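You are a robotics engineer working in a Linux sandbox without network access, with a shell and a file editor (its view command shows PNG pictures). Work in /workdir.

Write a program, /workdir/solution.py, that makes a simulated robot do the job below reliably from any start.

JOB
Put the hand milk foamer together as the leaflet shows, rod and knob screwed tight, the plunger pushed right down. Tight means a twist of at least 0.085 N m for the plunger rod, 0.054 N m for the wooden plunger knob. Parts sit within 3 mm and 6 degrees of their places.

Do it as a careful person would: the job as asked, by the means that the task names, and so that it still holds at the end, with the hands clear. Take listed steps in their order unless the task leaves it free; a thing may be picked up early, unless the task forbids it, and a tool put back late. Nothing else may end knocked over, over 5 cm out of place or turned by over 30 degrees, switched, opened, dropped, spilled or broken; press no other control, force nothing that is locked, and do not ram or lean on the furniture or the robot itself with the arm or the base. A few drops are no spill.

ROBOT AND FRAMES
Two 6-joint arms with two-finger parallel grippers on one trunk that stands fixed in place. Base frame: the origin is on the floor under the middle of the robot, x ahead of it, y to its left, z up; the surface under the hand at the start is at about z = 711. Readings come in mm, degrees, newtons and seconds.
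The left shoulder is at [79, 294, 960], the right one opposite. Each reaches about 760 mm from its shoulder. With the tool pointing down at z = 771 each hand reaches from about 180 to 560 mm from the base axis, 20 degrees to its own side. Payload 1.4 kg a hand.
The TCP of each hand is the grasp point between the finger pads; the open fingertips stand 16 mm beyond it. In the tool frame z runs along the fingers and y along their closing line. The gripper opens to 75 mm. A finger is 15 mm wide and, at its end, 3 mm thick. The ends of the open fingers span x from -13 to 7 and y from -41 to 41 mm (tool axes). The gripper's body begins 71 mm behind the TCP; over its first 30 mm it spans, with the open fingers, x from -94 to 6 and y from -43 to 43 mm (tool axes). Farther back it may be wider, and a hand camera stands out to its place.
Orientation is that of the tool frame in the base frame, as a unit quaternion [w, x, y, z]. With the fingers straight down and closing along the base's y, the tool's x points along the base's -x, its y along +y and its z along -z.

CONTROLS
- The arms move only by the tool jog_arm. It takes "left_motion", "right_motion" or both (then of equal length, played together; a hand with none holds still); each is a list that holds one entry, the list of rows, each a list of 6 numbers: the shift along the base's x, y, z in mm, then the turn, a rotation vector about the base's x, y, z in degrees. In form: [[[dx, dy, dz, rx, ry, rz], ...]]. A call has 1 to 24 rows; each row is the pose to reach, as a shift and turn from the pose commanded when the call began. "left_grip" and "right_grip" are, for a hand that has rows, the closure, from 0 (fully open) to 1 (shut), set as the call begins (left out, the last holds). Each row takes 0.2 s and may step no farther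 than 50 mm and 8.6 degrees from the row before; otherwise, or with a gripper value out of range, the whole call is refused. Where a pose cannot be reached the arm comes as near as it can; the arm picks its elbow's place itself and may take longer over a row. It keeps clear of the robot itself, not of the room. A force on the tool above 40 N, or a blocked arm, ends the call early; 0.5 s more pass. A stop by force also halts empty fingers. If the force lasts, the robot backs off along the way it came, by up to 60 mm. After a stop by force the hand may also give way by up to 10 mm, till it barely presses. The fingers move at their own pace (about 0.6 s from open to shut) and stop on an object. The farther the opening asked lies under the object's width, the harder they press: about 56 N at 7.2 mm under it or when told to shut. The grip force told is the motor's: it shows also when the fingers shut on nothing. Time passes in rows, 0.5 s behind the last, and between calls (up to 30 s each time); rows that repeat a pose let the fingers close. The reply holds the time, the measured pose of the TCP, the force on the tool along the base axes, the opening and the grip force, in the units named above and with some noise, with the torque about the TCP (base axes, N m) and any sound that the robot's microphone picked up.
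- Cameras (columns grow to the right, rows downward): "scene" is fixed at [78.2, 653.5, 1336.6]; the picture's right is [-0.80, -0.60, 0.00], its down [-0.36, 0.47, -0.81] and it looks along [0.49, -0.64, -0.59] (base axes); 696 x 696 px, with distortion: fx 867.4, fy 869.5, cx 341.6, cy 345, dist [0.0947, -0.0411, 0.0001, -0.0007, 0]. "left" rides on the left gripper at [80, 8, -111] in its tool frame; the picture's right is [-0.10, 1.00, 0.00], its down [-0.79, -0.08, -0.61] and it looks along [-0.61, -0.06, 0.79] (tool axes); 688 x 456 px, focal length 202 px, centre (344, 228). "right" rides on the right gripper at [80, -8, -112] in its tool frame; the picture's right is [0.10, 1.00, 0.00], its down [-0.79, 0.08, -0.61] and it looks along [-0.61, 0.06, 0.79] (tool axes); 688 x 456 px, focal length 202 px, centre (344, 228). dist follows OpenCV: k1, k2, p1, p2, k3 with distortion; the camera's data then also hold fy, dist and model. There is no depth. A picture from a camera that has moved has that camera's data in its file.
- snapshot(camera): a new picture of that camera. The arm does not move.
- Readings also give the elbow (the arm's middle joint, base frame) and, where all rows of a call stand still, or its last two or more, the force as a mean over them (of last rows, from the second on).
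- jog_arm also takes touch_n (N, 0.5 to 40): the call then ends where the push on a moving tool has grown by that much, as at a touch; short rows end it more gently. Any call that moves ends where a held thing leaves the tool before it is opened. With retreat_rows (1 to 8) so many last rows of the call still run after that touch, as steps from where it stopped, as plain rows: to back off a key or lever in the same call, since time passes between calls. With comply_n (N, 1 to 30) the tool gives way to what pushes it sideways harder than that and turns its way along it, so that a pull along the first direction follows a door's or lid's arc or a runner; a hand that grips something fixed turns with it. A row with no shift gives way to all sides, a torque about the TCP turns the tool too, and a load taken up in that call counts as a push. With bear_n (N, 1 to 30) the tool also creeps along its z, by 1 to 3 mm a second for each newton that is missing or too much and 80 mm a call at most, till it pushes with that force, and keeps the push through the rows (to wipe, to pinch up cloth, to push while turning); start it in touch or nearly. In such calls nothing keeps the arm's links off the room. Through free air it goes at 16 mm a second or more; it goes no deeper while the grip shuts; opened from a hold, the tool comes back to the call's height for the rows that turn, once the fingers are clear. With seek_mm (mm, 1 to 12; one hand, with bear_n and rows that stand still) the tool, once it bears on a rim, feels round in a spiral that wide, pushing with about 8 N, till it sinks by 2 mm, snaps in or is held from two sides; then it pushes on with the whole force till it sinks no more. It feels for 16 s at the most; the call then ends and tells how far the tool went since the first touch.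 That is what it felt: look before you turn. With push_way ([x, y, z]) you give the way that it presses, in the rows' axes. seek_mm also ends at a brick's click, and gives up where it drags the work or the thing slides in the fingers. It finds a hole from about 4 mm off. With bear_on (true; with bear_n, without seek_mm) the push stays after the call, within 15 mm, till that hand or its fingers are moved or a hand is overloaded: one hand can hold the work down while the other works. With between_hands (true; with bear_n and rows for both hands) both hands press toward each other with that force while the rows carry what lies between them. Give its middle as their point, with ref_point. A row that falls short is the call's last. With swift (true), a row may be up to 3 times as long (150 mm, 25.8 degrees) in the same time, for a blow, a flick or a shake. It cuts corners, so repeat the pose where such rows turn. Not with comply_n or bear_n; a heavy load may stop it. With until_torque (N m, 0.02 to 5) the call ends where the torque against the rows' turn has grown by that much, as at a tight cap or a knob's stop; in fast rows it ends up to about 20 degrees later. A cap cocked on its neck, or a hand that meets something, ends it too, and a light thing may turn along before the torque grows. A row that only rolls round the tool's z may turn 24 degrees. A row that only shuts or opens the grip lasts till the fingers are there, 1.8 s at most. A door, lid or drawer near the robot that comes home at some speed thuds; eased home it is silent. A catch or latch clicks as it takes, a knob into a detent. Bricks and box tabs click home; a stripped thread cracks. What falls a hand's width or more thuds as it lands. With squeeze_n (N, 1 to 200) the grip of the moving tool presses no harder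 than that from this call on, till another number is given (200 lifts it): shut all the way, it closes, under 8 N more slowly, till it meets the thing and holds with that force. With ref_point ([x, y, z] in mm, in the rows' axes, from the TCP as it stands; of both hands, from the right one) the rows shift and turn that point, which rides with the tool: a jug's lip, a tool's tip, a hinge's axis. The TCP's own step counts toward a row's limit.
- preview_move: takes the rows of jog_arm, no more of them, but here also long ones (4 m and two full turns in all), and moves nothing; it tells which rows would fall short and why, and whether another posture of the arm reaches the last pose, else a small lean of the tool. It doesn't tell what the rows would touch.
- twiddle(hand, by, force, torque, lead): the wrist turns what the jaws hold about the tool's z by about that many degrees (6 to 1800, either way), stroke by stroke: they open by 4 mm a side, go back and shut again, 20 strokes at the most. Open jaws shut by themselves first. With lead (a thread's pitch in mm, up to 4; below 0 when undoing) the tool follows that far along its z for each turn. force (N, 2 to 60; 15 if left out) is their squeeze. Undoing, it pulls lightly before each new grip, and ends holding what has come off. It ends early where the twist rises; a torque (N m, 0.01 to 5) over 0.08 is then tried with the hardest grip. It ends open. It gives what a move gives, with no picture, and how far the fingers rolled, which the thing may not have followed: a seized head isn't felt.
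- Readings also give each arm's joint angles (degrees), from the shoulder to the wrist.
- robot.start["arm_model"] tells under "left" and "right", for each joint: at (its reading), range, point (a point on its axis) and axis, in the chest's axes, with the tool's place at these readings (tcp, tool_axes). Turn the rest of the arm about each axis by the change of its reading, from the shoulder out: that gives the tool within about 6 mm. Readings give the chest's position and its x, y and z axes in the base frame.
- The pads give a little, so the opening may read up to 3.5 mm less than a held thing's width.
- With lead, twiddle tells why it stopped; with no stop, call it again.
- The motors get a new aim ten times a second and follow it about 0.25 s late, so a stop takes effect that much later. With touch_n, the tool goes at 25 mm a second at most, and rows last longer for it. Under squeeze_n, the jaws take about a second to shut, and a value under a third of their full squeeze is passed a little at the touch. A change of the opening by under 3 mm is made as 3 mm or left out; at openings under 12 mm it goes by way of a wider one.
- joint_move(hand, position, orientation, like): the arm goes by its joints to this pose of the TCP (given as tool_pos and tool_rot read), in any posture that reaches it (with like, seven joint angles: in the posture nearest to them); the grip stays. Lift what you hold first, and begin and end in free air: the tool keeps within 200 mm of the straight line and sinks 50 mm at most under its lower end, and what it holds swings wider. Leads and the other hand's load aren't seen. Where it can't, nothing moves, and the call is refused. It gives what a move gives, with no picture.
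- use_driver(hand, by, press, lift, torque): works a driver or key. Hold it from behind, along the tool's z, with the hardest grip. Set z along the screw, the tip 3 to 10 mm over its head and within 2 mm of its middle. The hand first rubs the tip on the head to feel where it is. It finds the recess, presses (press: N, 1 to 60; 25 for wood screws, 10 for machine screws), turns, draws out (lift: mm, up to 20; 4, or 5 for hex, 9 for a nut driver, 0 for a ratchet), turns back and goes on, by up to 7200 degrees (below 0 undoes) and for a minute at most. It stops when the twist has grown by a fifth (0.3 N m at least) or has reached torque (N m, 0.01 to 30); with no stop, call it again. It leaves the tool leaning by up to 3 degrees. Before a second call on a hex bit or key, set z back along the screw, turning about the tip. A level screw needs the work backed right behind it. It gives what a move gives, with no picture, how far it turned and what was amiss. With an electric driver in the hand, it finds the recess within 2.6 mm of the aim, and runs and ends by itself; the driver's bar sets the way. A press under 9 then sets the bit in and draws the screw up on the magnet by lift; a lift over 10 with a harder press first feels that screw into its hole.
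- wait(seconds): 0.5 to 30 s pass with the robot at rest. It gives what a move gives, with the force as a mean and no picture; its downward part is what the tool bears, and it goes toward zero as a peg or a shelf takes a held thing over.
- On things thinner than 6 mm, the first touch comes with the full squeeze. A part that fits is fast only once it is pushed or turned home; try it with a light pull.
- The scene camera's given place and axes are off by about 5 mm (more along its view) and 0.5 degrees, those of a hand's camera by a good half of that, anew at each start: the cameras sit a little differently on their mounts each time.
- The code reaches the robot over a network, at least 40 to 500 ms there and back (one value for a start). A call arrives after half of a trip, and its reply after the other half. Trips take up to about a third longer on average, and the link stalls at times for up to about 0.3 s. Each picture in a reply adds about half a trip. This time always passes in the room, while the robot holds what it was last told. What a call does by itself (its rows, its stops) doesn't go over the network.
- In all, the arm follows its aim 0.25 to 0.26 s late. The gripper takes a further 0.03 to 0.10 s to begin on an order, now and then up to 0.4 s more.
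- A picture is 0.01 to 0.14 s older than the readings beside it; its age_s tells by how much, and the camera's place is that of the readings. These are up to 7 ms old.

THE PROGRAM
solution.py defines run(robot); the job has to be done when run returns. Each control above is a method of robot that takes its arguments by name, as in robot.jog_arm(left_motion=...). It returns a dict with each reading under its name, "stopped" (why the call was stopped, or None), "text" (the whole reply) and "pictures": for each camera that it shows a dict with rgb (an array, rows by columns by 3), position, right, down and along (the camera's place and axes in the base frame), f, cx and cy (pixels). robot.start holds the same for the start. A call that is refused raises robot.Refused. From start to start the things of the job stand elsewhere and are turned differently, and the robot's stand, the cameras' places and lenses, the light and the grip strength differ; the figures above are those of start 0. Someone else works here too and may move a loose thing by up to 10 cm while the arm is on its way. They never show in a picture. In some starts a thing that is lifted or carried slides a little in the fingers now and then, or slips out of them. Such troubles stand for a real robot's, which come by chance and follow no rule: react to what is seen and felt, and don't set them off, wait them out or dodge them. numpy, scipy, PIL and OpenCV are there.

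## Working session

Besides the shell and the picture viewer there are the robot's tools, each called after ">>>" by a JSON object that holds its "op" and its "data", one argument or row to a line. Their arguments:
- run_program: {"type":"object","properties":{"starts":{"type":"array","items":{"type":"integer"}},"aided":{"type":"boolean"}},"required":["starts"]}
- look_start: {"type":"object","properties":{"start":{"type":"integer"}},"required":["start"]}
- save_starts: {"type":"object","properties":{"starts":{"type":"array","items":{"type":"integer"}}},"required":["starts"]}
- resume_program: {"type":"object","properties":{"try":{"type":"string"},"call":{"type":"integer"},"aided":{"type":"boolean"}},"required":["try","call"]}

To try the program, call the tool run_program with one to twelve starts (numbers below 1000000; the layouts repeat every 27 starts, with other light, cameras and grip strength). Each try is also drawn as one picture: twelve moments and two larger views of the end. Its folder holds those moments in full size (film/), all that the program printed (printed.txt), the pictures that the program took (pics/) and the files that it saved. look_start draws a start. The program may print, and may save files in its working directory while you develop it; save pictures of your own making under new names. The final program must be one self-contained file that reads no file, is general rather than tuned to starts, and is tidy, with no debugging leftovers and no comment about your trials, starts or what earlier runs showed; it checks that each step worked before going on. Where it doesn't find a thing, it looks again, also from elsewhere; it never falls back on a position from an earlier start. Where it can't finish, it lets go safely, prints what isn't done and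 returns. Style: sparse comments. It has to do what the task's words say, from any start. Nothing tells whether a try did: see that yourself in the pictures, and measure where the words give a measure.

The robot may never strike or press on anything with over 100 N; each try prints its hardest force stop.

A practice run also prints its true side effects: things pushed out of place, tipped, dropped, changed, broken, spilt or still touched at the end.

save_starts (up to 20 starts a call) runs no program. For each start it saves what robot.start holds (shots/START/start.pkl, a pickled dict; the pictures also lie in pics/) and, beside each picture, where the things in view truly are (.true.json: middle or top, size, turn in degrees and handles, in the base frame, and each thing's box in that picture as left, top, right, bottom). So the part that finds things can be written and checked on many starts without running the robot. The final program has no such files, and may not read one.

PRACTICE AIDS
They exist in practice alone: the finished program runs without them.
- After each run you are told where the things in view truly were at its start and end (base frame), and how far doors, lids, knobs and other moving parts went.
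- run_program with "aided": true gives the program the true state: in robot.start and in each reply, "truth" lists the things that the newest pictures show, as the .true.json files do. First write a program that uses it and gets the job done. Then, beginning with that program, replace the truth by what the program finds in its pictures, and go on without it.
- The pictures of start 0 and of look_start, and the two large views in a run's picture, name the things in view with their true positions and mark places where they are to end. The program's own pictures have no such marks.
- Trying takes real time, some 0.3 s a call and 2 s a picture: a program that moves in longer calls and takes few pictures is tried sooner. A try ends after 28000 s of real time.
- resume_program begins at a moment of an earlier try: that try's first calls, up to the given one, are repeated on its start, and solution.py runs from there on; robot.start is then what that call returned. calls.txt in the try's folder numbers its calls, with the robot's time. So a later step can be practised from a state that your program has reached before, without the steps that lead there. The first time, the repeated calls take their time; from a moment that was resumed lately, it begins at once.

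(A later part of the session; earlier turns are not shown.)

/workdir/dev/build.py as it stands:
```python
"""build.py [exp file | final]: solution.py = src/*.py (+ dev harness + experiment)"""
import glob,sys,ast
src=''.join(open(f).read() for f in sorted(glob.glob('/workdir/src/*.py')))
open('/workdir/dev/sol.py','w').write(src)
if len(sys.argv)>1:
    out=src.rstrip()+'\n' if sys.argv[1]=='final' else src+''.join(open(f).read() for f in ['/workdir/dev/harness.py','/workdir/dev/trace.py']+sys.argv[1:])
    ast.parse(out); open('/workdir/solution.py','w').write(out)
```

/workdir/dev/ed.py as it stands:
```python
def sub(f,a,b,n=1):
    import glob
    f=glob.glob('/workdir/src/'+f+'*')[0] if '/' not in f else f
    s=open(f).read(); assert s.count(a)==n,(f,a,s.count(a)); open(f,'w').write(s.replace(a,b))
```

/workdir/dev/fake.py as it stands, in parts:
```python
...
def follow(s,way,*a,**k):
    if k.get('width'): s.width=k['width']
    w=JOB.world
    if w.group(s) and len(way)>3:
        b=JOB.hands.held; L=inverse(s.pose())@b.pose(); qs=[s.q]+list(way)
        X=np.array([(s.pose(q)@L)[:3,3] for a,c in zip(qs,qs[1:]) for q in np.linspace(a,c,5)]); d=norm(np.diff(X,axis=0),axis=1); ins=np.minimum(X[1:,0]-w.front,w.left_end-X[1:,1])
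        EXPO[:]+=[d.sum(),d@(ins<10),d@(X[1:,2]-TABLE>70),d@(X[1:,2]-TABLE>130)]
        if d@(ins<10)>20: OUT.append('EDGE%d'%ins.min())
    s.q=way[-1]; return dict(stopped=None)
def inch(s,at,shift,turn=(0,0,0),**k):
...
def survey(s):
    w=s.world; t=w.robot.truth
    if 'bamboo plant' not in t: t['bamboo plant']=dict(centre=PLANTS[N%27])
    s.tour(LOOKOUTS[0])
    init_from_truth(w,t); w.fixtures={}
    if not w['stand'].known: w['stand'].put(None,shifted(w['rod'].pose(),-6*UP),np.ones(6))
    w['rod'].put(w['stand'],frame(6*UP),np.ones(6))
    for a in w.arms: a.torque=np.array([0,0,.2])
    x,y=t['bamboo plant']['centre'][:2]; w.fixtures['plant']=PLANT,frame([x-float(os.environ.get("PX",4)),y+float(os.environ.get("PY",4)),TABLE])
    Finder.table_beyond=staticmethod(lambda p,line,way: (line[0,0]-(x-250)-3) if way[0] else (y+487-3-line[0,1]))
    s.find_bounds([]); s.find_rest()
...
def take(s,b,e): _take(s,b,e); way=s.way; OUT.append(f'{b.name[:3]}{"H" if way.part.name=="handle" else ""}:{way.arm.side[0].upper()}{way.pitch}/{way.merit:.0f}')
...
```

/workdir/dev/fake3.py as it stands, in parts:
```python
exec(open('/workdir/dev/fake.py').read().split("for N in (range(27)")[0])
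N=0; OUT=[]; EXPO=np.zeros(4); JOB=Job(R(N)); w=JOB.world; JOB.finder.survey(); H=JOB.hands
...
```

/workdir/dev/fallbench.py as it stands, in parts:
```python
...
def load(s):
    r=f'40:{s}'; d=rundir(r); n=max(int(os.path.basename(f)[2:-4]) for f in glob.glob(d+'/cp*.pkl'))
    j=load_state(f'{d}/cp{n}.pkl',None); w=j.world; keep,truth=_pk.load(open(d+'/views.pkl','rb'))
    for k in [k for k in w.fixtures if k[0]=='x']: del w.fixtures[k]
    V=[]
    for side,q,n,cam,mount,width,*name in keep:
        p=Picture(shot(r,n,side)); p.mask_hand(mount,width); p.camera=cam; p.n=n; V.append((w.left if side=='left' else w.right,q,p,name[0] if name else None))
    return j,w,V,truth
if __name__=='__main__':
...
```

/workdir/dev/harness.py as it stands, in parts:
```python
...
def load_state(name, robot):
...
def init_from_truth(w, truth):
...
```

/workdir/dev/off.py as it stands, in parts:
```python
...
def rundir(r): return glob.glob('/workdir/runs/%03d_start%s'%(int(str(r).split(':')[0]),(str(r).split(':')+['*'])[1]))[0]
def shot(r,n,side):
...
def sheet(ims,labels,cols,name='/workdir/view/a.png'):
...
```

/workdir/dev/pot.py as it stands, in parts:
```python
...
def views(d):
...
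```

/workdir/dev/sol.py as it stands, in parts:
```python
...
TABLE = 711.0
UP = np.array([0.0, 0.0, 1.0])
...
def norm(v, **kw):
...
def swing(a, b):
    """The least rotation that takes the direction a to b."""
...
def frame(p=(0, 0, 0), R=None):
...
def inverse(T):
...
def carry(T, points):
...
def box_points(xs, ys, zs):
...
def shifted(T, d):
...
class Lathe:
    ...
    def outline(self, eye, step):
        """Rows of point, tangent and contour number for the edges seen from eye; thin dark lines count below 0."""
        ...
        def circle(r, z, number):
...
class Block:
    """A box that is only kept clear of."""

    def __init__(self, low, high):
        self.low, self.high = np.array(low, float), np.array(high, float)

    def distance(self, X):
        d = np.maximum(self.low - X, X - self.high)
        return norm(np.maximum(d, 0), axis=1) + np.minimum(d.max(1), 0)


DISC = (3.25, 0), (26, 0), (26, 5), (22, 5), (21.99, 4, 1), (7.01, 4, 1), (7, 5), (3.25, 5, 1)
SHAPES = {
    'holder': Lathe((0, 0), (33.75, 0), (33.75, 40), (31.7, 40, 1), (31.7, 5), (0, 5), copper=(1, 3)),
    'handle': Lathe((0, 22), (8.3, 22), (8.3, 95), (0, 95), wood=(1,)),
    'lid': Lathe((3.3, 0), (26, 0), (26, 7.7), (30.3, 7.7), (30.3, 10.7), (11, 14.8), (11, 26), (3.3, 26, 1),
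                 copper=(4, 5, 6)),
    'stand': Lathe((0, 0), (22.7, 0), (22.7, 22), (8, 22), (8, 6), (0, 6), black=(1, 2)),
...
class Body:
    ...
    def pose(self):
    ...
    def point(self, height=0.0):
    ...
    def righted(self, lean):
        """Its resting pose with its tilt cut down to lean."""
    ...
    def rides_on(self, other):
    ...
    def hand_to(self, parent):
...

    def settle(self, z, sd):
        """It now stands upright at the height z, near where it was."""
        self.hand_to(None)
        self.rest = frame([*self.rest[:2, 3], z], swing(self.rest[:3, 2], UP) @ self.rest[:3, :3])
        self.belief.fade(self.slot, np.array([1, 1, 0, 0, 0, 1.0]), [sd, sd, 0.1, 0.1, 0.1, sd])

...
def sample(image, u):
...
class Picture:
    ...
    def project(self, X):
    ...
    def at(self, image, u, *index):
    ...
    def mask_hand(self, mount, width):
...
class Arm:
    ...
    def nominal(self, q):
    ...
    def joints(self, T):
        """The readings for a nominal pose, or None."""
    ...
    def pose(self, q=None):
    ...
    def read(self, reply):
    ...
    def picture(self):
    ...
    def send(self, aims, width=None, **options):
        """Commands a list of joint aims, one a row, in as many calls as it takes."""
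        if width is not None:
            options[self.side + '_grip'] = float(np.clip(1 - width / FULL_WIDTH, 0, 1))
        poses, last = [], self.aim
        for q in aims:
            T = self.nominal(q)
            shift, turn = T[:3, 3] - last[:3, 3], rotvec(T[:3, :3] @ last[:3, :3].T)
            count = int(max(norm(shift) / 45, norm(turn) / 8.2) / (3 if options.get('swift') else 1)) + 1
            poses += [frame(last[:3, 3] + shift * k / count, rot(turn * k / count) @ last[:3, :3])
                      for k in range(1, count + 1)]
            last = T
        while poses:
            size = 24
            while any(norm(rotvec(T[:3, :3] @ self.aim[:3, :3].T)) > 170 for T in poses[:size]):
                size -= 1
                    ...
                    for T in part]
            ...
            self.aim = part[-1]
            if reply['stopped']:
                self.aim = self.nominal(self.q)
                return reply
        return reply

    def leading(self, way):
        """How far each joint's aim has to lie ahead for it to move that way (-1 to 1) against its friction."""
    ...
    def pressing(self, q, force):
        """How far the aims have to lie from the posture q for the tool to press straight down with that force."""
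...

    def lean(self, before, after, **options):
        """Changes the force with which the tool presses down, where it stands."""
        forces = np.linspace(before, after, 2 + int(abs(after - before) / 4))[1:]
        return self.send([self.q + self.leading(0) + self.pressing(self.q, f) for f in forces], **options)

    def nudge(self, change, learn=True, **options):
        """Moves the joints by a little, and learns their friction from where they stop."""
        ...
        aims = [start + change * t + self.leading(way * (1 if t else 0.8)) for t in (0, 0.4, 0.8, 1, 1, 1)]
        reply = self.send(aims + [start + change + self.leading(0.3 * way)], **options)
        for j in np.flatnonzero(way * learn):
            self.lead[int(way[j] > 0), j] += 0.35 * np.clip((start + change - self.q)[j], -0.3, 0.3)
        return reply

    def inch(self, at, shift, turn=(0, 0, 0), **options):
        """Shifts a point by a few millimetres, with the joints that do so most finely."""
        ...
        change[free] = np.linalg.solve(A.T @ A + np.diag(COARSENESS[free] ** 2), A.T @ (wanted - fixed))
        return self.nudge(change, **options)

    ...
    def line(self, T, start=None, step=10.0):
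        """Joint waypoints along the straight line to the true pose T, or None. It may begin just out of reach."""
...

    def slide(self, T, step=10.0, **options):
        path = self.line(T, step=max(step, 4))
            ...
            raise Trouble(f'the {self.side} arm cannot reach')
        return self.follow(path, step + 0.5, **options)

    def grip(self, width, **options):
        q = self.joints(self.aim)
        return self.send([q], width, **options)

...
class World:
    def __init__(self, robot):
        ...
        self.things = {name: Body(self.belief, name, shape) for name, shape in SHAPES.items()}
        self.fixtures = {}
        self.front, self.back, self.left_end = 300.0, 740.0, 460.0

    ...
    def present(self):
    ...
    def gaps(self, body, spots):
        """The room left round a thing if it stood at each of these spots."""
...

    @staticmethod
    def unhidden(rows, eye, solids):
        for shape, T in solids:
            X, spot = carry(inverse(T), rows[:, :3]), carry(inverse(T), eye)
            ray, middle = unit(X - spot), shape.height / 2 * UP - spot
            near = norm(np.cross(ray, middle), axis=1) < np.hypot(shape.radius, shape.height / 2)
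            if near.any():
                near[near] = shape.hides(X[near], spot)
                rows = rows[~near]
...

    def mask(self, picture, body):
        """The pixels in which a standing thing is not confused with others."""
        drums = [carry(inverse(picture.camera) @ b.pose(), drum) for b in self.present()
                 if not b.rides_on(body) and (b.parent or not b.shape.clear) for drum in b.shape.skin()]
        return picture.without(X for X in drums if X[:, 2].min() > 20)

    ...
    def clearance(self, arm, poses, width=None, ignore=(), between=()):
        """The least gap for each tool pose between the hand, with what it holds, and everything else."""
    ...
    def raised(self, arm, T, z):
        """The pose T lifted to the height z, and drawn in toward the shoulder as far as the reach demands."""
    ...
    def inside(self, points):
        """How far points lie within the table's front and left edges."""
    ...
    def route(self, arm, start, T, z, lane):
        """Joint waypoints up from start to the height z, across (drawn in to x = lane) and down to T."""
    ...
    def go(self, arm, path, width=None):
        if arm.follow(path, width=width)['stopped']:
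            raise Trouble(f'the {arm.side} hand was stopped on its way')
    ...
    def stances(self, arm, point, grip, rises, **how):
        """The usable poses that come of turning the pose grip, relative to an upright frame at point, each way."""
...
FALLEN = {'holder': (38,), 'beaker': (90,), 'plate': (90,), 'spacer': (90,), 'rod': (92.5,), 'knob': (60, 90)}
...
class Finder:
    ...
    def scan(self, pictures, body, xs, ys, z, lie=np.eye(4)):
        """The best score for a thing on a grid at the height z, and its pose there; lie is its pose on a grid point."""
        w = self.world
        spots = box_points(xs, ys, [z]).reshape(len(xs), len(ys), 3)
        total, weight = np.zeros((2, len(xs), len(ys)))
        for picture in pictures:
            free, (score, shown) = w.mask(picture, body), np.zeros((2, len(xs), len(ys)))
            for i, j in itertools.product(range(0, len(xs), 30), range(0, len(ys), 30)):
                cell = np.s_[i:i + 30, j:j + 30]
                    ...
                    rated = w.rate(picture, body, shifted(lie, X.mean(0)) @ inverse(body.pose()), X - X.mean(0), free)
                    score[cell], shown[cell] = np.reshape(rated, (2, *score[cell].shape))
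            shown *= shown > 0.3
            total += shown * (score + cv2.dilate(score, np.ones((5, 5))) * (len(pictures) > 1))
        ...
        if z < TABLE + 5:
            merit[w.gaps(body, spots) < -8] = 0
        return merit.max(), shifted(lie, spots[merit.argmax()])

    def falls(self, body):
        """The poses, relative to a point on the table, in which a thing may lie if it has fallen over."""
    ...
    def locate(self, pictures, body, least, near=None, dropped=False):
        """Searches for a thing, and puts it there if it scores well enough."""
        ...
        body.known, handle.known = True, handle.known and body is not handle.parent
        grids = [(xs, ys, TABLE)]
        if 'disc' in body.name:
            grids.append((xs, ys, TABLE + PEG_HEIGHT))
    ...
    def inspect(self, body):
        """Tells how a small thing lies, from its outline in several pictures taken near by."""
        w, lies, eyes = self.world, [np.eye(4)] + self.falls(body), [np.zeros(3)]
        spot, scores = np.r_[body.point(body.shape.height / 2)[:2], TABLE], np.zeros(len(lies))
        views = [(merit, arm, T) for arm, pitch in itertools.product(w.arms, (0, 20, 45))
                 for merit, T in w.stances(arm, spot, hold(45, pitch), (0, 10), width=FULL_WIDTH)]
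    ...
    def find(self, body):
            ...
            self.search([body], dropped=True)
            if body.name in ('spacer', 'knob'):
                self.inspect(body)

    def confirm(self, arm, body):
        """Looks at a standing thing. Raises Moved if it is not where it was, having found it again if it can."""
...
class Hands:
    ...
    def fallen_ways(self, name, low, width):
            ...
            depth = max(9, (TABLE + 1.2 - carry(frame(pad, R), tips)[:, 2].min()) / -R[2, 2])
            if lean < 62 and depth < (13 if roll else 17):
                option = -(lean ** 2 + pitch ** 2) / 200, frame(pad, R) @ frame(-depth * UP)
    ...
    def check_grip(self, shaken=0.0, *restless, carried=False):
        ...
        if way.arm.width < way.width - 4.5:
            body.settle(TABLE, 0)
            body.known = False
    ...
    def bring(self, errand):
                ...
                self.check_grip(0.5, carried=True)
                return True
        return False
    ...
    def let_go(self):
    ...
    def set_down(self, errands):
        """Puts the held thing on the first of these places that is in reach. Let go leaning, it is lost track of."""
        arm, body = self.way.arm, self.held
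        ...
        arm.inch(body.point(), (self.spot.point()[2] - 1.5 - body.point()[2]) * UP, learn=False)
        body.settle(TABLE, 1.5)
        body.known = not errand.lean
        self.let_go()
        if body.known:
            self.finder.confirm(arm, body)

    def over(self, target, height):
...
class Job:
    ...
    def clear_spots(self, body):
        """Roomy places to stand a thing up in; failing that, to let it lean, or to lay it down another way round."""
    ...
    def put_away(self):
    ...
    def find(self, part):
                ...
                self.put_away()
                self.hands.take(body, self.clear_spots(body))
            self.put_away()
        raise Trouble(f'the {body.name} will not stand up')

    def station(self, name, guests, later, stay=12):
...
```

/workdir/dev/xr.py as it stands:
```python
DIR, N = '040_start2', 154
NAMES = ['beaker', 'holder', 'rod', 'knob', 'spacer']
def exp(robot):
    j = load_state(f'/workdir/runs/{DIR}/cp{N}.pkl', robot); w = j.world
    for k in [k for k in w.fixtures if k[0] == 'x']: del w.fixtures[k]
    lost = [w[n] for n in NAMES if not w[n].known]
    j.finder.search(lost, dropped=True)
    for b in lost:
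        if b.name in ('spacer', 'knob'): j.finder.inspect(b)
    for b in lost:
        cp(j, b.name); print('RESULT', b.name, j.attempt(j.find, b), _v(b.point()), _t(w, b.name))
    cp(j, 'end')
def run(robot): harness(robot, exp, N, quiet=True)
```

View /workdir/start0/pics/000_scene.png

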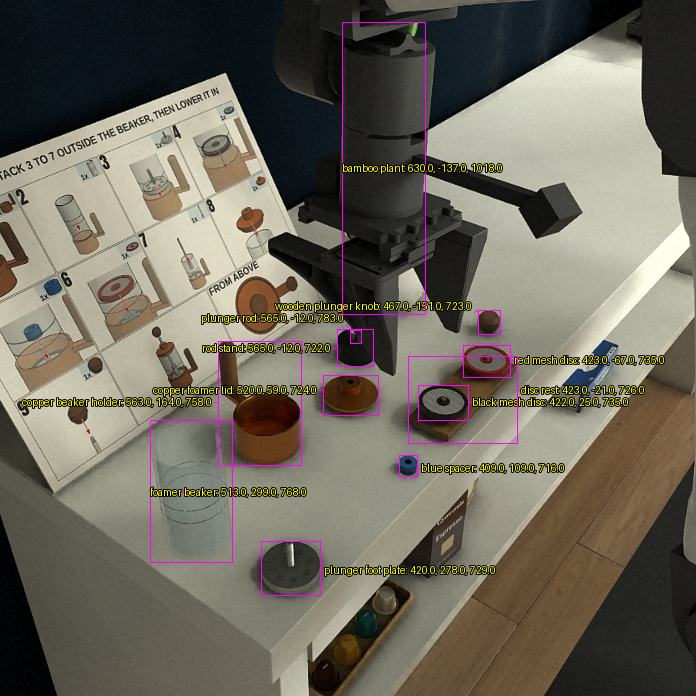

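```bash
cd /workdir; grep -n "stopped\|settle(" src/*.py dev/fake.py; grep -n "def without" -A 12 src/b_vision.py; cat > /tmp/e6.py <<'EOF'
exec(open('dev/ed.py').read())
sub('c_','''        """Commands a list of joint aims, one a row, in as many calls as it takes."""''','''        """Commands a list of joint aims, one a row, in as many calls as it takes. False if that is cut short."""''')
sub('c_','''            if reply['stopped']:
                self.aim = self.nominal(self.q)
                return reply
        return reply
''','''            if reply['stopped'] or 'out of reach' in reply['text']:
                self.aim = self.nominal(self.q)
                return False
        return True
''')
sub('c_','''        reply = self.send(aims + [start + change + self.leading(0.3 * way)], **options)
        for j in np.flatnonzero(way * learn):
            self.lead[int(way[j] > 0), j] += 0.35 * np.clip((start + change - self.q)[j], -0.3, 0.3)
        return reply
''','''        if self.send(aims + [start + change + self.leading(0.3 * way)]) and learn:
            for j in np.flatnonzero(way):
                self.lead[int(way[j] > 0), j] += 0.35 * np.clip((start + change - self.q)[j], -0.3, 0.3)
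''')
sub('c_','def nudge(self, change, learn=True, **options):','def nudge(self, change, learn):')
sub('c_','def inch(self, at, shift, turn=(0, 0, 0), **options):','def inch(self, at, shift, turn=(0, 0, 0), learn=True):')
sub('c_','        return self.nudge(change, **options)','        self.nudge(change, learn)')
sub('c_','def lean(self, before, after, **options):','def lean(self, before, after):')
sub('c_','        return self.send([self.q + self.leading(0) + self.pressing(self.q, f) for f in forces], **options)','        self.send([self.q + self.leading(0) + self.pressing(self.q, f) for f in forces])')
sub('c_','def slide(self, T, step=10.0, **options):','def slide(self, T, step=10.0):')
sub('c_','        return self.follow(path, step + 0.5, **options)','        self.follow(path, step + 0.5)')
sub('c_','''        q = self.joints(self.aim)
        return self.send([q], width, **options)''','''        self.send([self.joints(self.aim)], width, **options)''')
sub('d_',"        if arm.follow(path, width=width)['stopped']:","        if not arm.follow(path, width=width):")
sub('d_',"        self.fixtures = {}\n","        self.fixtures = {'trunk': (Block([-200, -450, 820], [150, 450, 920]), np.eye(4))}\n")
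sub('/workdir/dev/fake.py',"return dict(stopped=None)","return True")
sub('/workdir/dev/fake.py',"init_from_truth(w,t); w.fixtures={}","init_from_truth(w,t); w.fixtures={'trunk':w.fixtures['trunk']}")
sub('a_','''    def settle(self, z, sd):
        """It now stands upright at the height z, near where it was."""
        self.hand_to(None)
        self.rest = frame([*self.rest[:2, 3], z], swing(self.rest[:3, 2], UP) @ self.rest[:3, :3])
''','''    def settle(self, sd, lean=0):
        """It now rests on the table with the tilt lean, near where it was."""
        self.hand_to(None)
        T = self.righted(lean)
        self.rest = frame([*self.rest[:2, 3], TABLE + T[2, 3]], T[:3, :3])
''')
sub('f_','body.settle(TABLE, 0)','body.settle(0)')
sub('f_','''        body.settle(TABLE, 1.5)
        body.known = not errand.lean
        self.let_go()
        if body.known:
            self.finder.confirm(arm, body)
''','''        body.settle(1.5, errand.lean * (errand.lean in FALLEN.get(body.name, ())))
        self.let_go()
        self.finder.confirm(arm, body)
''')
sub('f_',' Let go leaning, it is lost track of."""','"""')
sub('f_','depth < (13 if roll else 17)','depth < (14.5 if roll else 17)')
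sub('a_','''    """A box that is only kept clear of."""
''','''    """A box that is kept clear of."""
''')
sub('a_','''        return norm(np.maximum(d, 0), axis=1) + np.minimum(d.max(1), 0)
''','''        return norm(np.maximum(d, 0), axis=1) + np.minimum(d.max(1), 0)

    def skin(self):
        return [box_points(*zip(self.low, self.high))]
''')
sub('d_','''    def mask(self, picture, body):
        """The pixels in which a standing thing is not confused with others."""
        drums = [carry(inverse(picture.camera) @ b.pose(), drum) for b in self.present()
                 if not b.rides_on(body) and (b.parent or not b.shape.clear) for drum in b.shape.skin()]
''','''    def mask(self, picture, body, *fixtures):
        """The pixels in which a thing on the table is not confused with others."""
        solids = [(b.shape, b.pose()) for b in self.present()
                  if not b.rides_on(body) and (b.parent or not b.shape.clear)] + list(fixtures)
        drums = [carry(inverse(picture.camera) @ T, drum) for shape, T in solids for drum in shape.skin()]
''')
sub('e_','''        w = self.world
        spots = box_points(xs, ys, [z]).reshape(len(xs), len(ys), 3)
''','''        w, lying = self.world, lie[2, 2] < 0.99
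        spots = box_points(xs, ys, [z]).reshape(len(xs), len(ys), 3)
''')
sub('e_','''            free, (score, shown) = w.mask(picture, body), np.zeros((2, len(xs), len(ys)))
''','''            free = w.mask(picture, body, w.fixtures['rest']) if lying else w.mask(picture, body)
            score, shown = np.zeros((2, len(xs), len(ys)))
''')
sub('e_','''            merit[w.gaps(body, spots) < -8] = 0
''','''            merit[(w.gaps(body, spots) < -8) | lying & (w.inside(spots) < 10)] = 0
''')
sub('e_','''        """Tells how a small thing lies, from its outline in several pictures taken near by."""
''','''        """Tells how a small thing lies, from its outline in several pictures taken near by."""
        if body.name not in ('spacer', 'knob'):
            return
''')
sub('e_','''            if body.name in ('spacer', 'knob'):
                self.inspect(body)
''','''            self.inspect(body)
''')
sub('g_','''                self.hands.take(body, self.clear_spots(body))
            self.put_away()
''','''                self.hands.take(body, self.clear_spots(body))
            self.put_away()
            self.finder.inspect(body)
''')
EOF
python3 /tmp/e6.py; python3 dev/build.py; awk 'length>120{print FILENAME": "FNR}' src/*.py; cat dev/off.py | head -40
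```

```text
src/a_geometry.py:353:    def settle(self, z, sd):
src/c_arm.py:178:            if reply['stopped']:
src/d_world.py:307:        if arm.follow(path, width=width)['stopped']:
src/d_world.py:308:            raise Trouble(f'the {arm.side} hand was stopped on its way')
src/f_handling.py:132:            body.settle(TABLE, 0)
src/f_handling.py:184:        body.settle(TABLE, 1.5)
dev/fake.py:24:    s.q=way[-1]; return dict(stopped=None)
107:    def without(self, hulls):
108-        """The mask of free pixels, less the convex hulls of some point sets."""
109-        free = self.free.copy()
110-        for hull in hulls:
111-            u = np.clip(self.project(hull), -2000, 2000)
112-            cv2.fillConvexPoly(free, cv2.convexHull(np.int32(np.round(u))), 0)
113-        return cv2.erode(free, np.ones((3, 3)), borderValue=0)
114-
115-    def mask_hand(self, mount, width):
116-        hulls = both_fingers(FINGER_HULL, width) + (PALM_HULL, MOTOR_HULL)
117-        self.free = cv2.erode(self.without(carry(inverse(mount), hull) for hull in hulls), np.ones((3, 3)))
118-
119-    def rate(self, edges, dots, shifts, free):
"""offline helpers: load a saved look, rerun it, draw overlays"""
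import glob,json,sys,os
from PIL import Image
os.system('python3 /workdir/dev/build.py')
exec(open('/workdir/dev/sol.py').read()+open('/workdir/dev/harness.py').read())
SAVE_LOOKS=False
def rundir(r): return glob.glob('/workdir/runs/%03d_start%s'%(int(str(r).split(':')[0]),(str(r).split(':')+['*'])[1]))[0]
def shot(r,n,side):
    files=sorted(glob.glob(f'{rundir(r)}/pics/*_{side}.png'),key=lambda f:int(os.path.basename(f).split('_')[0]))
    ns=[e[0] for e in _pk.load(open(rundir(r)+'/log.pkl','rb'))[0] if e[1]=='snapshot' and e[2]['camera']==side]
    f=(files[0] if n==0 else files[len(files)-len(ns)+ns.index(n)])[:-4]; d=json.load(open(f+'.json')); d={k:np.array(v) if isinstance(v,list) else v for k,v in d.items()}
    d['rgb']=np.array(Image.open(f+'.png').convert('RGB')); return d
def looks(r): return sorted((int(os.path.basename(f)[4:].split('_')[0]),f[:-4].split('_')[-1]) for f in glob.glob(rundir(r)+'/look*.pkl'))
def state(r,n,side=None):
    f=glob.glob(f'{rundir(r)}/look{n}_{side or "*"}.pkl')[0]; w,side,n=load_state(f,None)
    arm=w.left if side=='left' else w.right; p=Picture(shot(r,n,side)); p.mask_hand(arm.mount,arm.width); p.n=n
    return w,arm,p
def overlay(w,arm,p,box=None,k=1,mask=False,dots=True,gain=1):
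    x0,y0,x1,y1=box or (0,0,688,456)
    im=np.clip((170*((p.rgb+4.)/np.percentile(p.rgb[::4,::4],85))**.7)*gain,0,255).astype(np.uint8)
    if mask: im=im.copy(); im[p.free==0,2]=160
    M=np.array([[k,0,-k*x0+(k-1)/2],[0,k,-k*y0+(k-1)/2]],float)
    im=cv2.warpAffine(im,M,(int(k*(x1-x0)),int(k*(y1-y0))),flags=cv2.INTER_CUBIC)
    oth=[(b,b.pose()) for b in w.present()]; cam=arm.camera()
    if dots:
      for b,T in oth:
        rows,_=w.edges_of(b,cam,p)
        for u in p.project(rows[:,:3]): cv2.circle(im,tuple(int(v) for v in (M@[*u,1])*16),int(16*(.6 if k<2 else 1)),(0,255,0),-1,cv2.LINE_AA,4)
    return im
def sheet(ims,labels,cols,name='/workdir/view/a.png'):
    ims=[cv2.putText(np.ascontiguousarray(a.copy()),str(l),(5,18),0,0.6,(255,255,0),2) for a,l in zip(ims,labels)]
    H=max(a.shape[0] for a in ims);W=max(a.shape[1] for a in ims)
    ims=[np.pad(a,((0,H-a.shape[0]),(0,W-a.shape[1]),(0,0))) for a in ims]
    while len(ims)%cols: ims.append(ims[0]*0)
    Image.fromarray(np.vstack([np.hstack(ims[i:i+cols]) for i in range(0,len(ims),cols)])).save(name)
if __name__=='__main__':
    # off.py run n,n,n [zoom] [nodots]
    r=sys.argv[1]; k=float(sys.argv[3]) if len(sys.argv)>3 else 1; ims=[];L=[]
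    for n in sys.argv[2].split(','):
        w,arm,p=state(r,int(n)); w.look(arm,p)
```

```bash
cd /workdir; cat > dev/fb4.py <<'EOF'
exec(open('/workdir/dev/off.py').read().split("\nif __na"+"me__")[0])
def bench(r,cpn,lo,hi,names):
    d=rundir(r); j=load_state(f'{d}/cp{cpn}.pkl',None); w=j.world; log,L=_pk.load(open(d+'/log.pkl','rb')); P=[]
    for l in L:
        if lo<=l['n']<=hi and l['n'] not in [p.n for p in P]:
            p=Picture(shot(r,l['n'],l['side'])); p.mask_hand(l['mount'],l['width']); p.camera=l['cam']; p.n=l['n']; P.append(p)
    for name in names:
        b=w[name]; keep=b.parent,b.rest.copy(),w.belief.x.copy(),w.belief.P.copy(); res=[]; f=Finder.scan; at=b.point(); t0=_tm.time()
        def scan(s,*a):
            x=f(s,*a); res.append(x); return x
        Finder.scan=scan; b.known=False; j.finder.locate(P,b,.15,dropped=True); Finder.scan=f
        up=max((x for x in res if x[1][2,2]>.99),key=lambda x:x[0]); dn=max((x for x in res if x[1][2,2]<.99),key=lambda x:x[0])
        print(r,len(P),name,at.round(),'up %.2f'%up[0],up[1][:3,3].round(),'fallen %.2f'%dn[0],dn[1][:3,3].round(),dn[1][:3,2].round(1),'%.0fs'%(_tm.time()-t0),flush=True)
        b.parent,b.rest,w.belief.x[:],w.belief.P[:]=keep; b.known=True
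if sys.argv[1]=='a':
    bench('43:2',313,296,313,['rod'])
for r in sys.argv[2:]:
    n=sorted(int(os.path.basename(f)[2:-4]) for f in glob.glob(rundir(r)+'/cp*.pkl'))[1]
    bench(r,n,1,n,['holder','beaker','rod','plate'])
EOF
(timeout 570 python3 dev/fb4.py a 42:196 39:6 > /tmp/f1.txt 2>&1 & timeout 570 python3 dev/fb4.py b 42:199 42:203 > /tmp/f2.txt 2>&1; wait); cat /tmp/f1.txt /tmp/f2.txt
```

```text
43:2 6 rod [442. -74. 719.] up 0.22 [ 610. -180.  711.] fallen 0.33 [597. 171. 719.] [ 0.1  1.  -0. ] 39s
42:196 6 holder [601. 136. 711.] up 0.55 [602. 138. 711.] fallen 0.16 [590. 140. 732.] [-0.6  0.2  0.8] 50s
42:196 6 beaker [583. 249. 711.] up 0.37 [587. 249. 711.] fallen 0.25 [556. 249. 741.] [1. 0. 0.] 58s
42:196 6 rod [663.  54. 717.] up 0.43 [663.  54. 717.] fallen 0.33 [717.  26. 719.] [-0.7 -0.7 -0. ] 42s
42:196 6 plate [482. 189. 711.] up 0.52 [482. 189. 711.] fallen 0.24 [465. 198. 737.] [ 0.9 -0.3  0. ] 23s
39:6 6 holder [586. 152. 711.] up 0.55 [587. 153. 711.] fallen 0.27 [574. 158. 732.] [-0.6  0.2  0.8] 48s
39:6 6 beaker [619. 249. 711.] up 0.39 [623. 249. 711.] fallen 0.26 [595. 246. 741.] [1.  0.1 0. ] 59s
39:6 6 rod [603.  63. 717.] up 0.39 [605.  65. 717.] fallen 0.34 [461.  99. 719.] [-0. -1. -0.] 42s
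39:6 6 plate [493. 242. 711.] up 0.51 [494. 243. 711.] fallen 0.25 [472. 246. 737.] [ 1.  -0.2  0. ] 23s
42:199 6 holder [531.  38. 711.] up 0.54 [530.  39. 711.] fallen 0.17 [522.  52. 732.] [-0.5  0.4  0.8] 44s
42:199 6 beaker [540. 183. 711.] up 0.32 [542. 183. 711.] fallen 0.21 [516. 189. 741.] [ 1.  -0.2  0. ] 51s
42:199 6 rod [530. -50. 717.] up 0.37 [530. -50. 717.] fallen 0.35 [447.  51. 719.] [-0.1 -1.  -0. ] 36s
42:199 6 plate [404.  89. 711.] up 0.33 [404.  90. 711.] fallen 0.22 [392. 116. 737.] [ 0.3 -0.9  0. ] 19s
42:203 6 holder [582. -15. 711.] up 0.49 [577. -21. 711.] fallen 0.16 [568. -28. 732.] [-0.5 -0.4  0.8] 40s
42:203 6 beaker [443. 204. 711.] up 0.27 [442. 204. 711.] fallen 0.14 [418. 201. 741.] [ 1.  -0.1  0. ] 51s
42:203 6 rod [ 559. -108.  717.] up 0.34 [ 559. -108.  717.] fallen 0.34 [457. -69. 719.] [-0. -1. -0.] 34s
42:203 6 plate [439.  43. 711.] up 0.44 [439.  42. 711.] fallen 0.24 [424.  65. 737.] [ 0.6 -0.8  0. ] 20s
```

```bash
cd /workdir; python3 dev/fallbench.py rod 110; sed -n 119,150p src/b_vision.py
```

```text
    def rate(self, edges, dots, shifts, free):
        """How well edges and coloured dots fit at each shift, and the share in view.
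        An edge's number is 1 on glass and 2 for a line printed on glass."""
        def gather(rows, image, *index):
            u = self.project(np.float32(rows[:, :3]) + np.float32(shifts)[:, None])
            shown = self.at(free, u)
            return np.sum(shown * self.at(image, u, *index), 1) / FULL, shown.sum(1)

        along = self.project(edges[:, :3] + 0.01 * edges[:, 3:6]) - self.project(edges[:, :3])
        turn = np.round(np.arctan2(along[:, 0], -along[:, 1]) / np.pi * 8).astype(int) % 8
        total, count = np.zeros(len(shifts)), np.zeros(len(shifts))
        for kind in np.unique(edges[:, 6]):
            pick = edges[:, 6] == kind
            value, shown = gather(edges[pick], self.edges(bool(kind), 0.8), turn[pick] + 8 * (kind == 2))
            total, count = total + value, count + shown
        score, paints = np.maximum(total, 0) / np.maximum(count, 0.4 * len(edges) + 1), np.unique(dots[:, 6])
        for number in paints:
            name = list(PAINTS)[int(number)]
            value, shown = gather(dots[dots[:, 6] == number], self.paint(name))
            floor = 0.15 * (name == 'glass')
            score *= (floor + (1 - floor) * (value + 1) / (shown + 2)) ** (1 / len(paints))
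        return score, count / max(len(edges), 1)

    def find_edges(self, u, n, contour, reach, clear):
        """The offset along n to the likeliest edge or thin line near each point, and its strength over the noise."""
        s = np.arange(-reach - 2, reach + 2.01, 0.5)
        along, line = n[:, ::-1] * [-1, 1], contour < 0
        apart = np.sum(np.square(u[:, None] - u), 2)
        pool = np.exp(-apart / (40 if clear else 10)) * (contour[:, None] == contour) * (n @ n.T > 0.7)
        pool /= pool.sum(1, keepdims=True)

        def strips(image):
```

View /workdir/view/a.png

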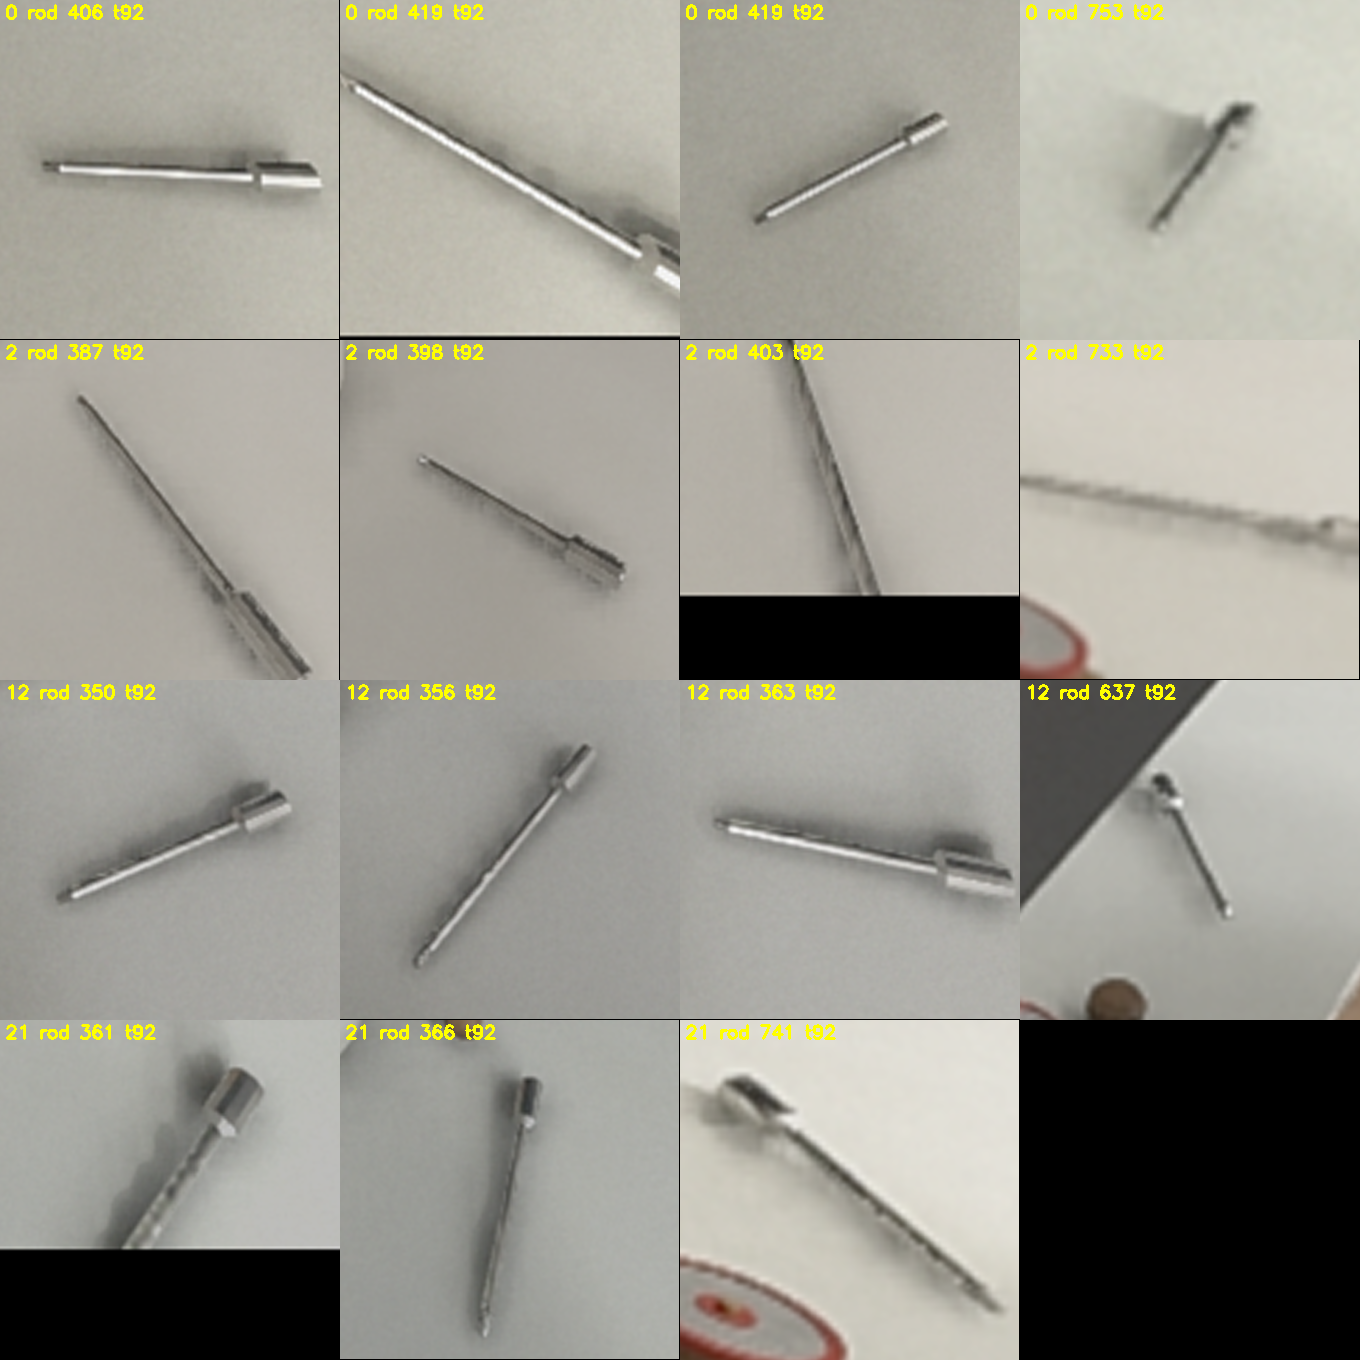

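```bash
cd /workdir; cat > /tmp/e7.py <<'EOF'
exec(open('dev/ed.py').read())
sub('e_','''                    score[cell], shown[cell] = np.reshape(rated, (2, *score[cell].shape))
''','''                    if lying and body is w['rod']:
                        rated = rated[0] * self.evenness(picture, X, lie), rated[1]
                    score[cell], shown[cell] = np.reshape(rated, (2, *score[cell].shape))
''')
sub('e_','''    def falls(self, body):''','''    @staticmethod
    def evenness(picture, spots, lie):
        """How much alike the table is on the two sides of a rod that lies at each spot; along a mere edge it is not."""
        lines = (spots[:, None] + carry(lie, box_points([0], [y], range(10, 130, 22))) for y in (-16, 16))
        left, right = (sample(picture.soft, picture.project(carry(inverse(picture.camera), X))) for X in lines)
        return np.exp(-np.median(np.abs(left - right).max(2), 1) / 40)

    def falls(self, body):''')
EOF
python3 /tmp/e7.py; cat >> dev/fb4.py <<'EOF'
EOF
python3 - <<'EOF'
s=open('/workdir/dev/fb4.py').read()
s=s.replace("bench('43:2',313,296,313,['rod'])","bench('43:2',313,296,313,['rod']); bench('43:2',206,154,171,['rod'])\nif sys.argv[1]=='c':\n    for k,n in ((0,165),(12,145),(21,167)): bench(f'40:{k}',n,0,0,['rod'])")
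s=s.replace("    for name in names:","    for k in [k for k in w.fixtures if k[0]=='x']: del w.fixtures[k]\n    if not P:\n        keep,truth=_pk.load(open(d+'/views.pkl','rb')); print(truth['plunger rod']['centre'])\n        for side,q,n,cam,mount,width in keep[:6]: p=Picture(shot(r,n,side)); p.mask_hand(mount,width); p.camera=cam; P.append(p)\n    for name in names:")
s=s.replace("['holder','beaker','rod','plate']","os.environ.get('NAMES','holder,beaker,rod,plate').split(',')")
open('/workdir/dev/fb4.py','w').write(s)
EOF
export NAMES=rod; (timeout 570 python3 dev/fb4.py a 42:196 39:6 > /tmp/f1.txt 2>&1 & sleep 2; timeout 570 python3 dev/fb4.py c 42:199 42:203 > /tmp/f2.txt 2>&1; wait); cat /tmp/f1.txt /tmp/f2.txt
```

```text
43:2 6 rod [442. -74. 719.] up 0.22 [ 610. -180.  711.] fallen 0.28 [ 468. -235.  719.] [-0.2 -1.  -0. ] 46s
43:2 6 rod [ 448. -407.  719.] up 0.25 [610. 246. 711.] fallen 0.36 [ 443. -399.  719.] [ 0.8  0.6 -0. ] 50s
42:196 6 rod [663.  54. 717.] up 0.43 [663.  54. 717.] fallen 0.16 [691.  10. 719.] [-0.7 -0.7 -0. ] 58s
39:6 6 rod [603.  63. 717.] up 0.39 [605.  65. 717.] fallen 0.17 [595.  69. 719.] [ 0.9 -0.5 -0. ] 55s
[525.0, -370.0, 716.0]
40:0 6 rod [ 546. -446.  715.] up 0.24 [630. 336. 711.] fallen 0.34 [ 546. -435.  719.] [-0.3  1.  -0. ] 54s
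[440.0, -285.0, 716.0]
40:12 6 rod [ 485. -345.  715.] up 0.20 [ 534. -192.  711.] fallen 0.31 [ 491. -334.  719.] [-0.7  0.7 -0. ] 52s
[427.0, -387.0, 716.0]
40:21 6 rod [ 488. -434.  716.] up 0.23 [ 387. -357.  711.] fallen 0.26 [ 478. -408.  719.] [-0.9  0.5 -0. ] 42s
42:199 6 rod [530. -50. 717.] up 0.37 [530. -50. 717.] fallen 0.14 [526. -53. 719.] [ 0.7  0.7 -0. ] 47s
42:203 6 rod [ 559. -108.  717.] up 0.34 [ 559. -108.  717.] fallen 0.15 [ 553. -204.  719.] [ 0.8  0.6 -0. ] 43s
```

```bash
cd /workdir; cat > /tmp/e8.py <<'EOF'
exec(open('dev/ed.py').read())
sub('e_','''        grids = [(xs, ys, TABLE)]
''','''        grids = [] if dropped and body is w['rod'] else [(xs, ys, TABLE)]
''')
sub('/workdir/dev/xr.py',"'040_start2', 154","'040_start0', 165")
sub('/workdir/dev/xr.py',"    lost =","    w.fixtures['trunk'] = Block([-200, -450, 820], [150, 450, 920]), np.eye(4)\n    lost =")
sub('/workdir/dev/xr.py',"['beaker', 'holder', 'rod', 'knob', 'spacer']","['holder', 'rod', 'beaker', 'knob', 'spacer']")
sub('/workdir/dev/xr.py',"    for b in lost:\n        if b.name in ('spacer', 'knob'): j.finder.inspect(b)\n","    for b in lost: j.finder.inspect(b)\n")
EOF
python3 /tmp/e8.py; python3 dev/build.py dev/xr.py; awk 'length>120{print FILENAME": "FNR}' src/*.py
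```

```text
(no output)
```

>>> {"op": "resume_program", "data": {
  "try": "040_start0",
  "call": 165,
  "aided": true
}}

```text
start 0: the program ran to its end; ended at 622 s after 110 calls; force stops 0; side effects: hf beaker is still touched; picture: runs/044_start0/film.png
truly, at the start (base frame, mm): copper beaker holder middle [563.0, 164.0, 758.0], turned -8.0 degrees; foamer beaker middle [513.0, 299.0, 768.0], turned 4.0 degrees; plunger foot plate middle [420.0, 278.0, 729.0], turned 51.0 degrees; black mesh disc middle [422.0, 25.0, 735.0], turned -89.0 degrees; blue spacer middle [409.0, 109.0, 716.0], turned -12.0 degrees; red mesh disc middle [423.0, -67.0, 735.0], turned -89.0 degrees; copper foamer lid middle [520.0, 59.0, 724.0], turned -79.0 degrees; plunger rod middle [565.0, -12.0, 783.0], turned -90.0 degrees; wooden plunger knob middle [467.0, -151.0, 723.0], turned -9.0 degrees; disc rest middle [423.0, -21.0, 726.0], turned -89.0 degrees; pebble middle [588.0, -160.0, 797.0], turned -70.0 degrees; rod stand middle [565.0, -12.0, 722.0], turned -90.0 degrees; pebble middle [610.0, -168.0, 797.0], turned -75.0 degrees; pebble middle [574.0, -119.0, 798.0], turned -61.0 degrees; bamboo plant middle [630.0, -137.0, 1018.0], turned -80.0 degrees; pebble middle [588.0, -100.0, 797.0], turned -4.0 degrees
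truly, at the end (base frame, mm): copper beaker holder middle [468.0, 169.0, 758.0], turned 18.0 degrees; foamer beaker middle [553.0, 305.0, 756.0], turned 172.0 degrees; plunger foot plate middle [420.0, 278.0, 729.0], turned 51.0 degrees; black mesh disc middle [422.0, 25.0, 735.0], turned -89.0 degrees; blue spacer middle [537.0, -108.0, 716.0], turned -166.0 degrees; red mesh disc middle [423.0, -67.0, 735.0], turned -89.0 degrees; copper foamer lid middle [520.0, 59.0, 724.0], turned -79.0 degrees; plunger rod middle [461.0, -267.0, 716.0], turned 168.0 degrees; wooden plunger knob middle [518.0, -188.0, 723.0], turned -130.0 degrees; leaflet middle [754.0, 138.0, 844.0], turned -90.0 degrees; rod stand middle [563.0, -14.0, 722.0], turned -90.0 degrees; disc rest middle [423.0, -21.0, 726.0], turned -89.0 degrees; pebble middle [594.0, -158.0, 797.0], turned -72.0 degrees; pebble middle [581.0, -139.0, 798.0], turned 40.0 degrees; pebble middle [615.0, -166.0, 797.0], turned -77.0 degrees; bamboo plant middle [637.0, -137.0, 1018.0], turned -82.0 degrees
== cp 275 end t=620.2
real 382 sim 620.2 calls 275
```

```bash
cd /workdir; cat runs/044_start0/trace.txt | cut -c1-200
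```

```text
[181] LOCATE holder True 6 (515,171,732) t38 s41 m- @(513,198,685)t38
[181] LOCATE rod True 6 (546,-435,719) t92 s56 m- @(525,-370,705)t92
[181] LOCATE beaker True 6 (546,246,741) t90 s56 m- @(556,305,706)t90
[181] LOCATE spacer True 6 (534,-111,711) t0 s49 m- @(537,-108,711)
[181] INSPECT holder (518,172,732) (-0.21,0.56,0.80) @(513,198,685)t38
[181] INSPECT rod (543,-437,719) (-0.30,0.95,-0.04) @(525,-370,705)t92
[181] INSPECT beaker (549,246,741) (0.09,1.00,0.01) @(556,305,706)t90
[196] INSPECT spacer (535,-110,711) (0.00,0.00,1.00) @(537,-108,711)
== cp 196 holder t=497.2
[210] took holder han l22 w 16.9 tilt37 m85 s47 @(508,200,702)t37
[213] brought (447,165,728) tilt2 m88 s45 @(449,166,726)t2
[227] down holder (452,161,711) (450,161,711) @(451,164,711)
[227] INSPECT holder (450,161,711) (-0.00,-0.00,1.00) @(451,164,711)
RESULT holder None (450,161,711) @(451,164,711)
== cp 227 rod t=555.3
[238] JUMP rod (-2,6,-56) 24° s30 now (539,-431,684) t68 @(523,-370,727)t92
[238] took rod rod r-62 w 4.7 tilt62 m71 s30 @(523,-370,727)t92
[243] brought (453,-300,728) tilt1 m- s- @(455,-317,746)t30
[258] down rod (454,-299,711) (457,-303,711) @(461,-267,705)t92
[258] INSPECT rod (457,-303,711) (-0.00,-0.00,1.00) @(461,-267,705)t92
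RESULT rod None (457,-303,711) @(461,-267,705)t92
== cp 258 beaker t=595.6
[271] took beaker bea l60 w 59.3 tilt89 m79 s63 @(553,305,720)t90
Setback: there is no room to put the beaker down
Setback: there is no room to put the beaker down
Setback: there is no room to put the beaker down
Setback: there is no room to put the beaker down
RESULT beaker there is no room to put the beaker down (547,247,756) @(553,305,720)t90
== cp 274 spacer t=620.2
RESULT spacer None (536,-110,711) @(537,-108,711)
== cp 275 end t=620.2
```

```bash
cd /workdir; cat > /tmp/d2.py <<'EOF'
exec(open('/workdir/dev/off.py').read().split("\nif __na"+"me__")[0])
j=load_state('runs/044_start0/cp274.pkl',None); w=j.world; H=j.hands; b=H.held; arm=H.way.arm
print(arm.q,arm.pose(),w.clearance(arm,arm.pose()))
for z in (790,820,850,880,910):
    a=w.raised(arm,arm.pose(),z); print(z,None if a is None else (a[:3,3],w.clearance(arm,a),arm.line(a,arm.pose(),20) is not None))
grip=inverse(b.pose())@arm.pose()
for e in j.clear_spots(b):
    st=w.stances(arm,e.goal,b.righted(e.lean)@grip,e.rises,ignore=[],width=75); print(e.goal,e.lean,len(st),[ (round(m), w.route(arm,arm.pose(),shifted(T,22*UP),860,900) is not None) for m,T in st[:3]])
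log,L=_pk.load(open('runs/044_start0/log.pkl','rb')); ims=[];lab=[]
for l in L:
    if l['n'] in (234,238,243,258) and l['n'] not in lab:
        p=Picture(shot('44',l['n'],l['side'])); p.camera=l['cam']; im=p.rgb.copy().astype(np.uint8); T=inverse(l['cam'])@l['poses']['rod']
        for u in p.project(carry(T,SHAPES['rod'].outline(inverse(T)[:3,3],4)[:,:3])): cv2.circle(im,tuple(int(v) for v in u),1,(0,255,0),-1)
        ims.append(im); lab.append(l['n'])
sheet(ims,lab,2)
EOF
python3 /tmp/d2.py
```

```text
[-21.37  67.38  59.83  50.74  54.58  63.29] [[ -0.19  -0.97   0.17 552.37]
 [ -0.86   0.08  -0.51 343.27]
 [  0.48  -0.24  -0.84 765.8 ]
 [  0.     0.     0.     1.  ]] [50.97]
790 (array([552.37, 343.27, 790.  ]), array([61.52]), True)
820 (array([552.37, 343.27, 820.  ]), array([61.66]), True)
850 (array([552.37, 343.27, 850.  ]), array([64.93]), True)
880 (array([552.37, 343.27, 880.  ]), array([75.81]), True)
910 (array([552.37, 343.27, 910.  ]), array([94.94]), True)
[ 448.49 -404.87  711.  ] 0 0 []
[ 480.49 -422.87  711.  ] 0 0 []
[ 504.49 -392.87  711.  ] 0 0 []
[ 416.49 -428.87  711.  ] 0 0 []
[ 520.49 -428.87  711.  ] 0 0 []
[ 536.49 -362.87  711.  ] 0 0 []
[ 448.49 -404.87  711.  ] 10 0 []
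[ 480.49 -422.87  711.  ] 10 0 []
[ 504.49 -392.87  711.  ] 10 0 []
[ 416.49 -428.87  711.  ] 10 0 []
[ 520.49 -428.87  711.  ] 10 0 []
[ 536.49 -362.87  711.  ] 10 0 []
[ 448.49 -404.87  711.  ] 90 0 []
[ 480.49 -422.87  711.  ] 90 0 []
[ 504.49 -392.87  711.  ] 90 0 []
[ 416.49 -428.87  711.  ] 90 0 []
[ 520.49 -428.87  711.  ] 90 0 []
[ 536.49 -362.87  711.  ] 90 0 []
```

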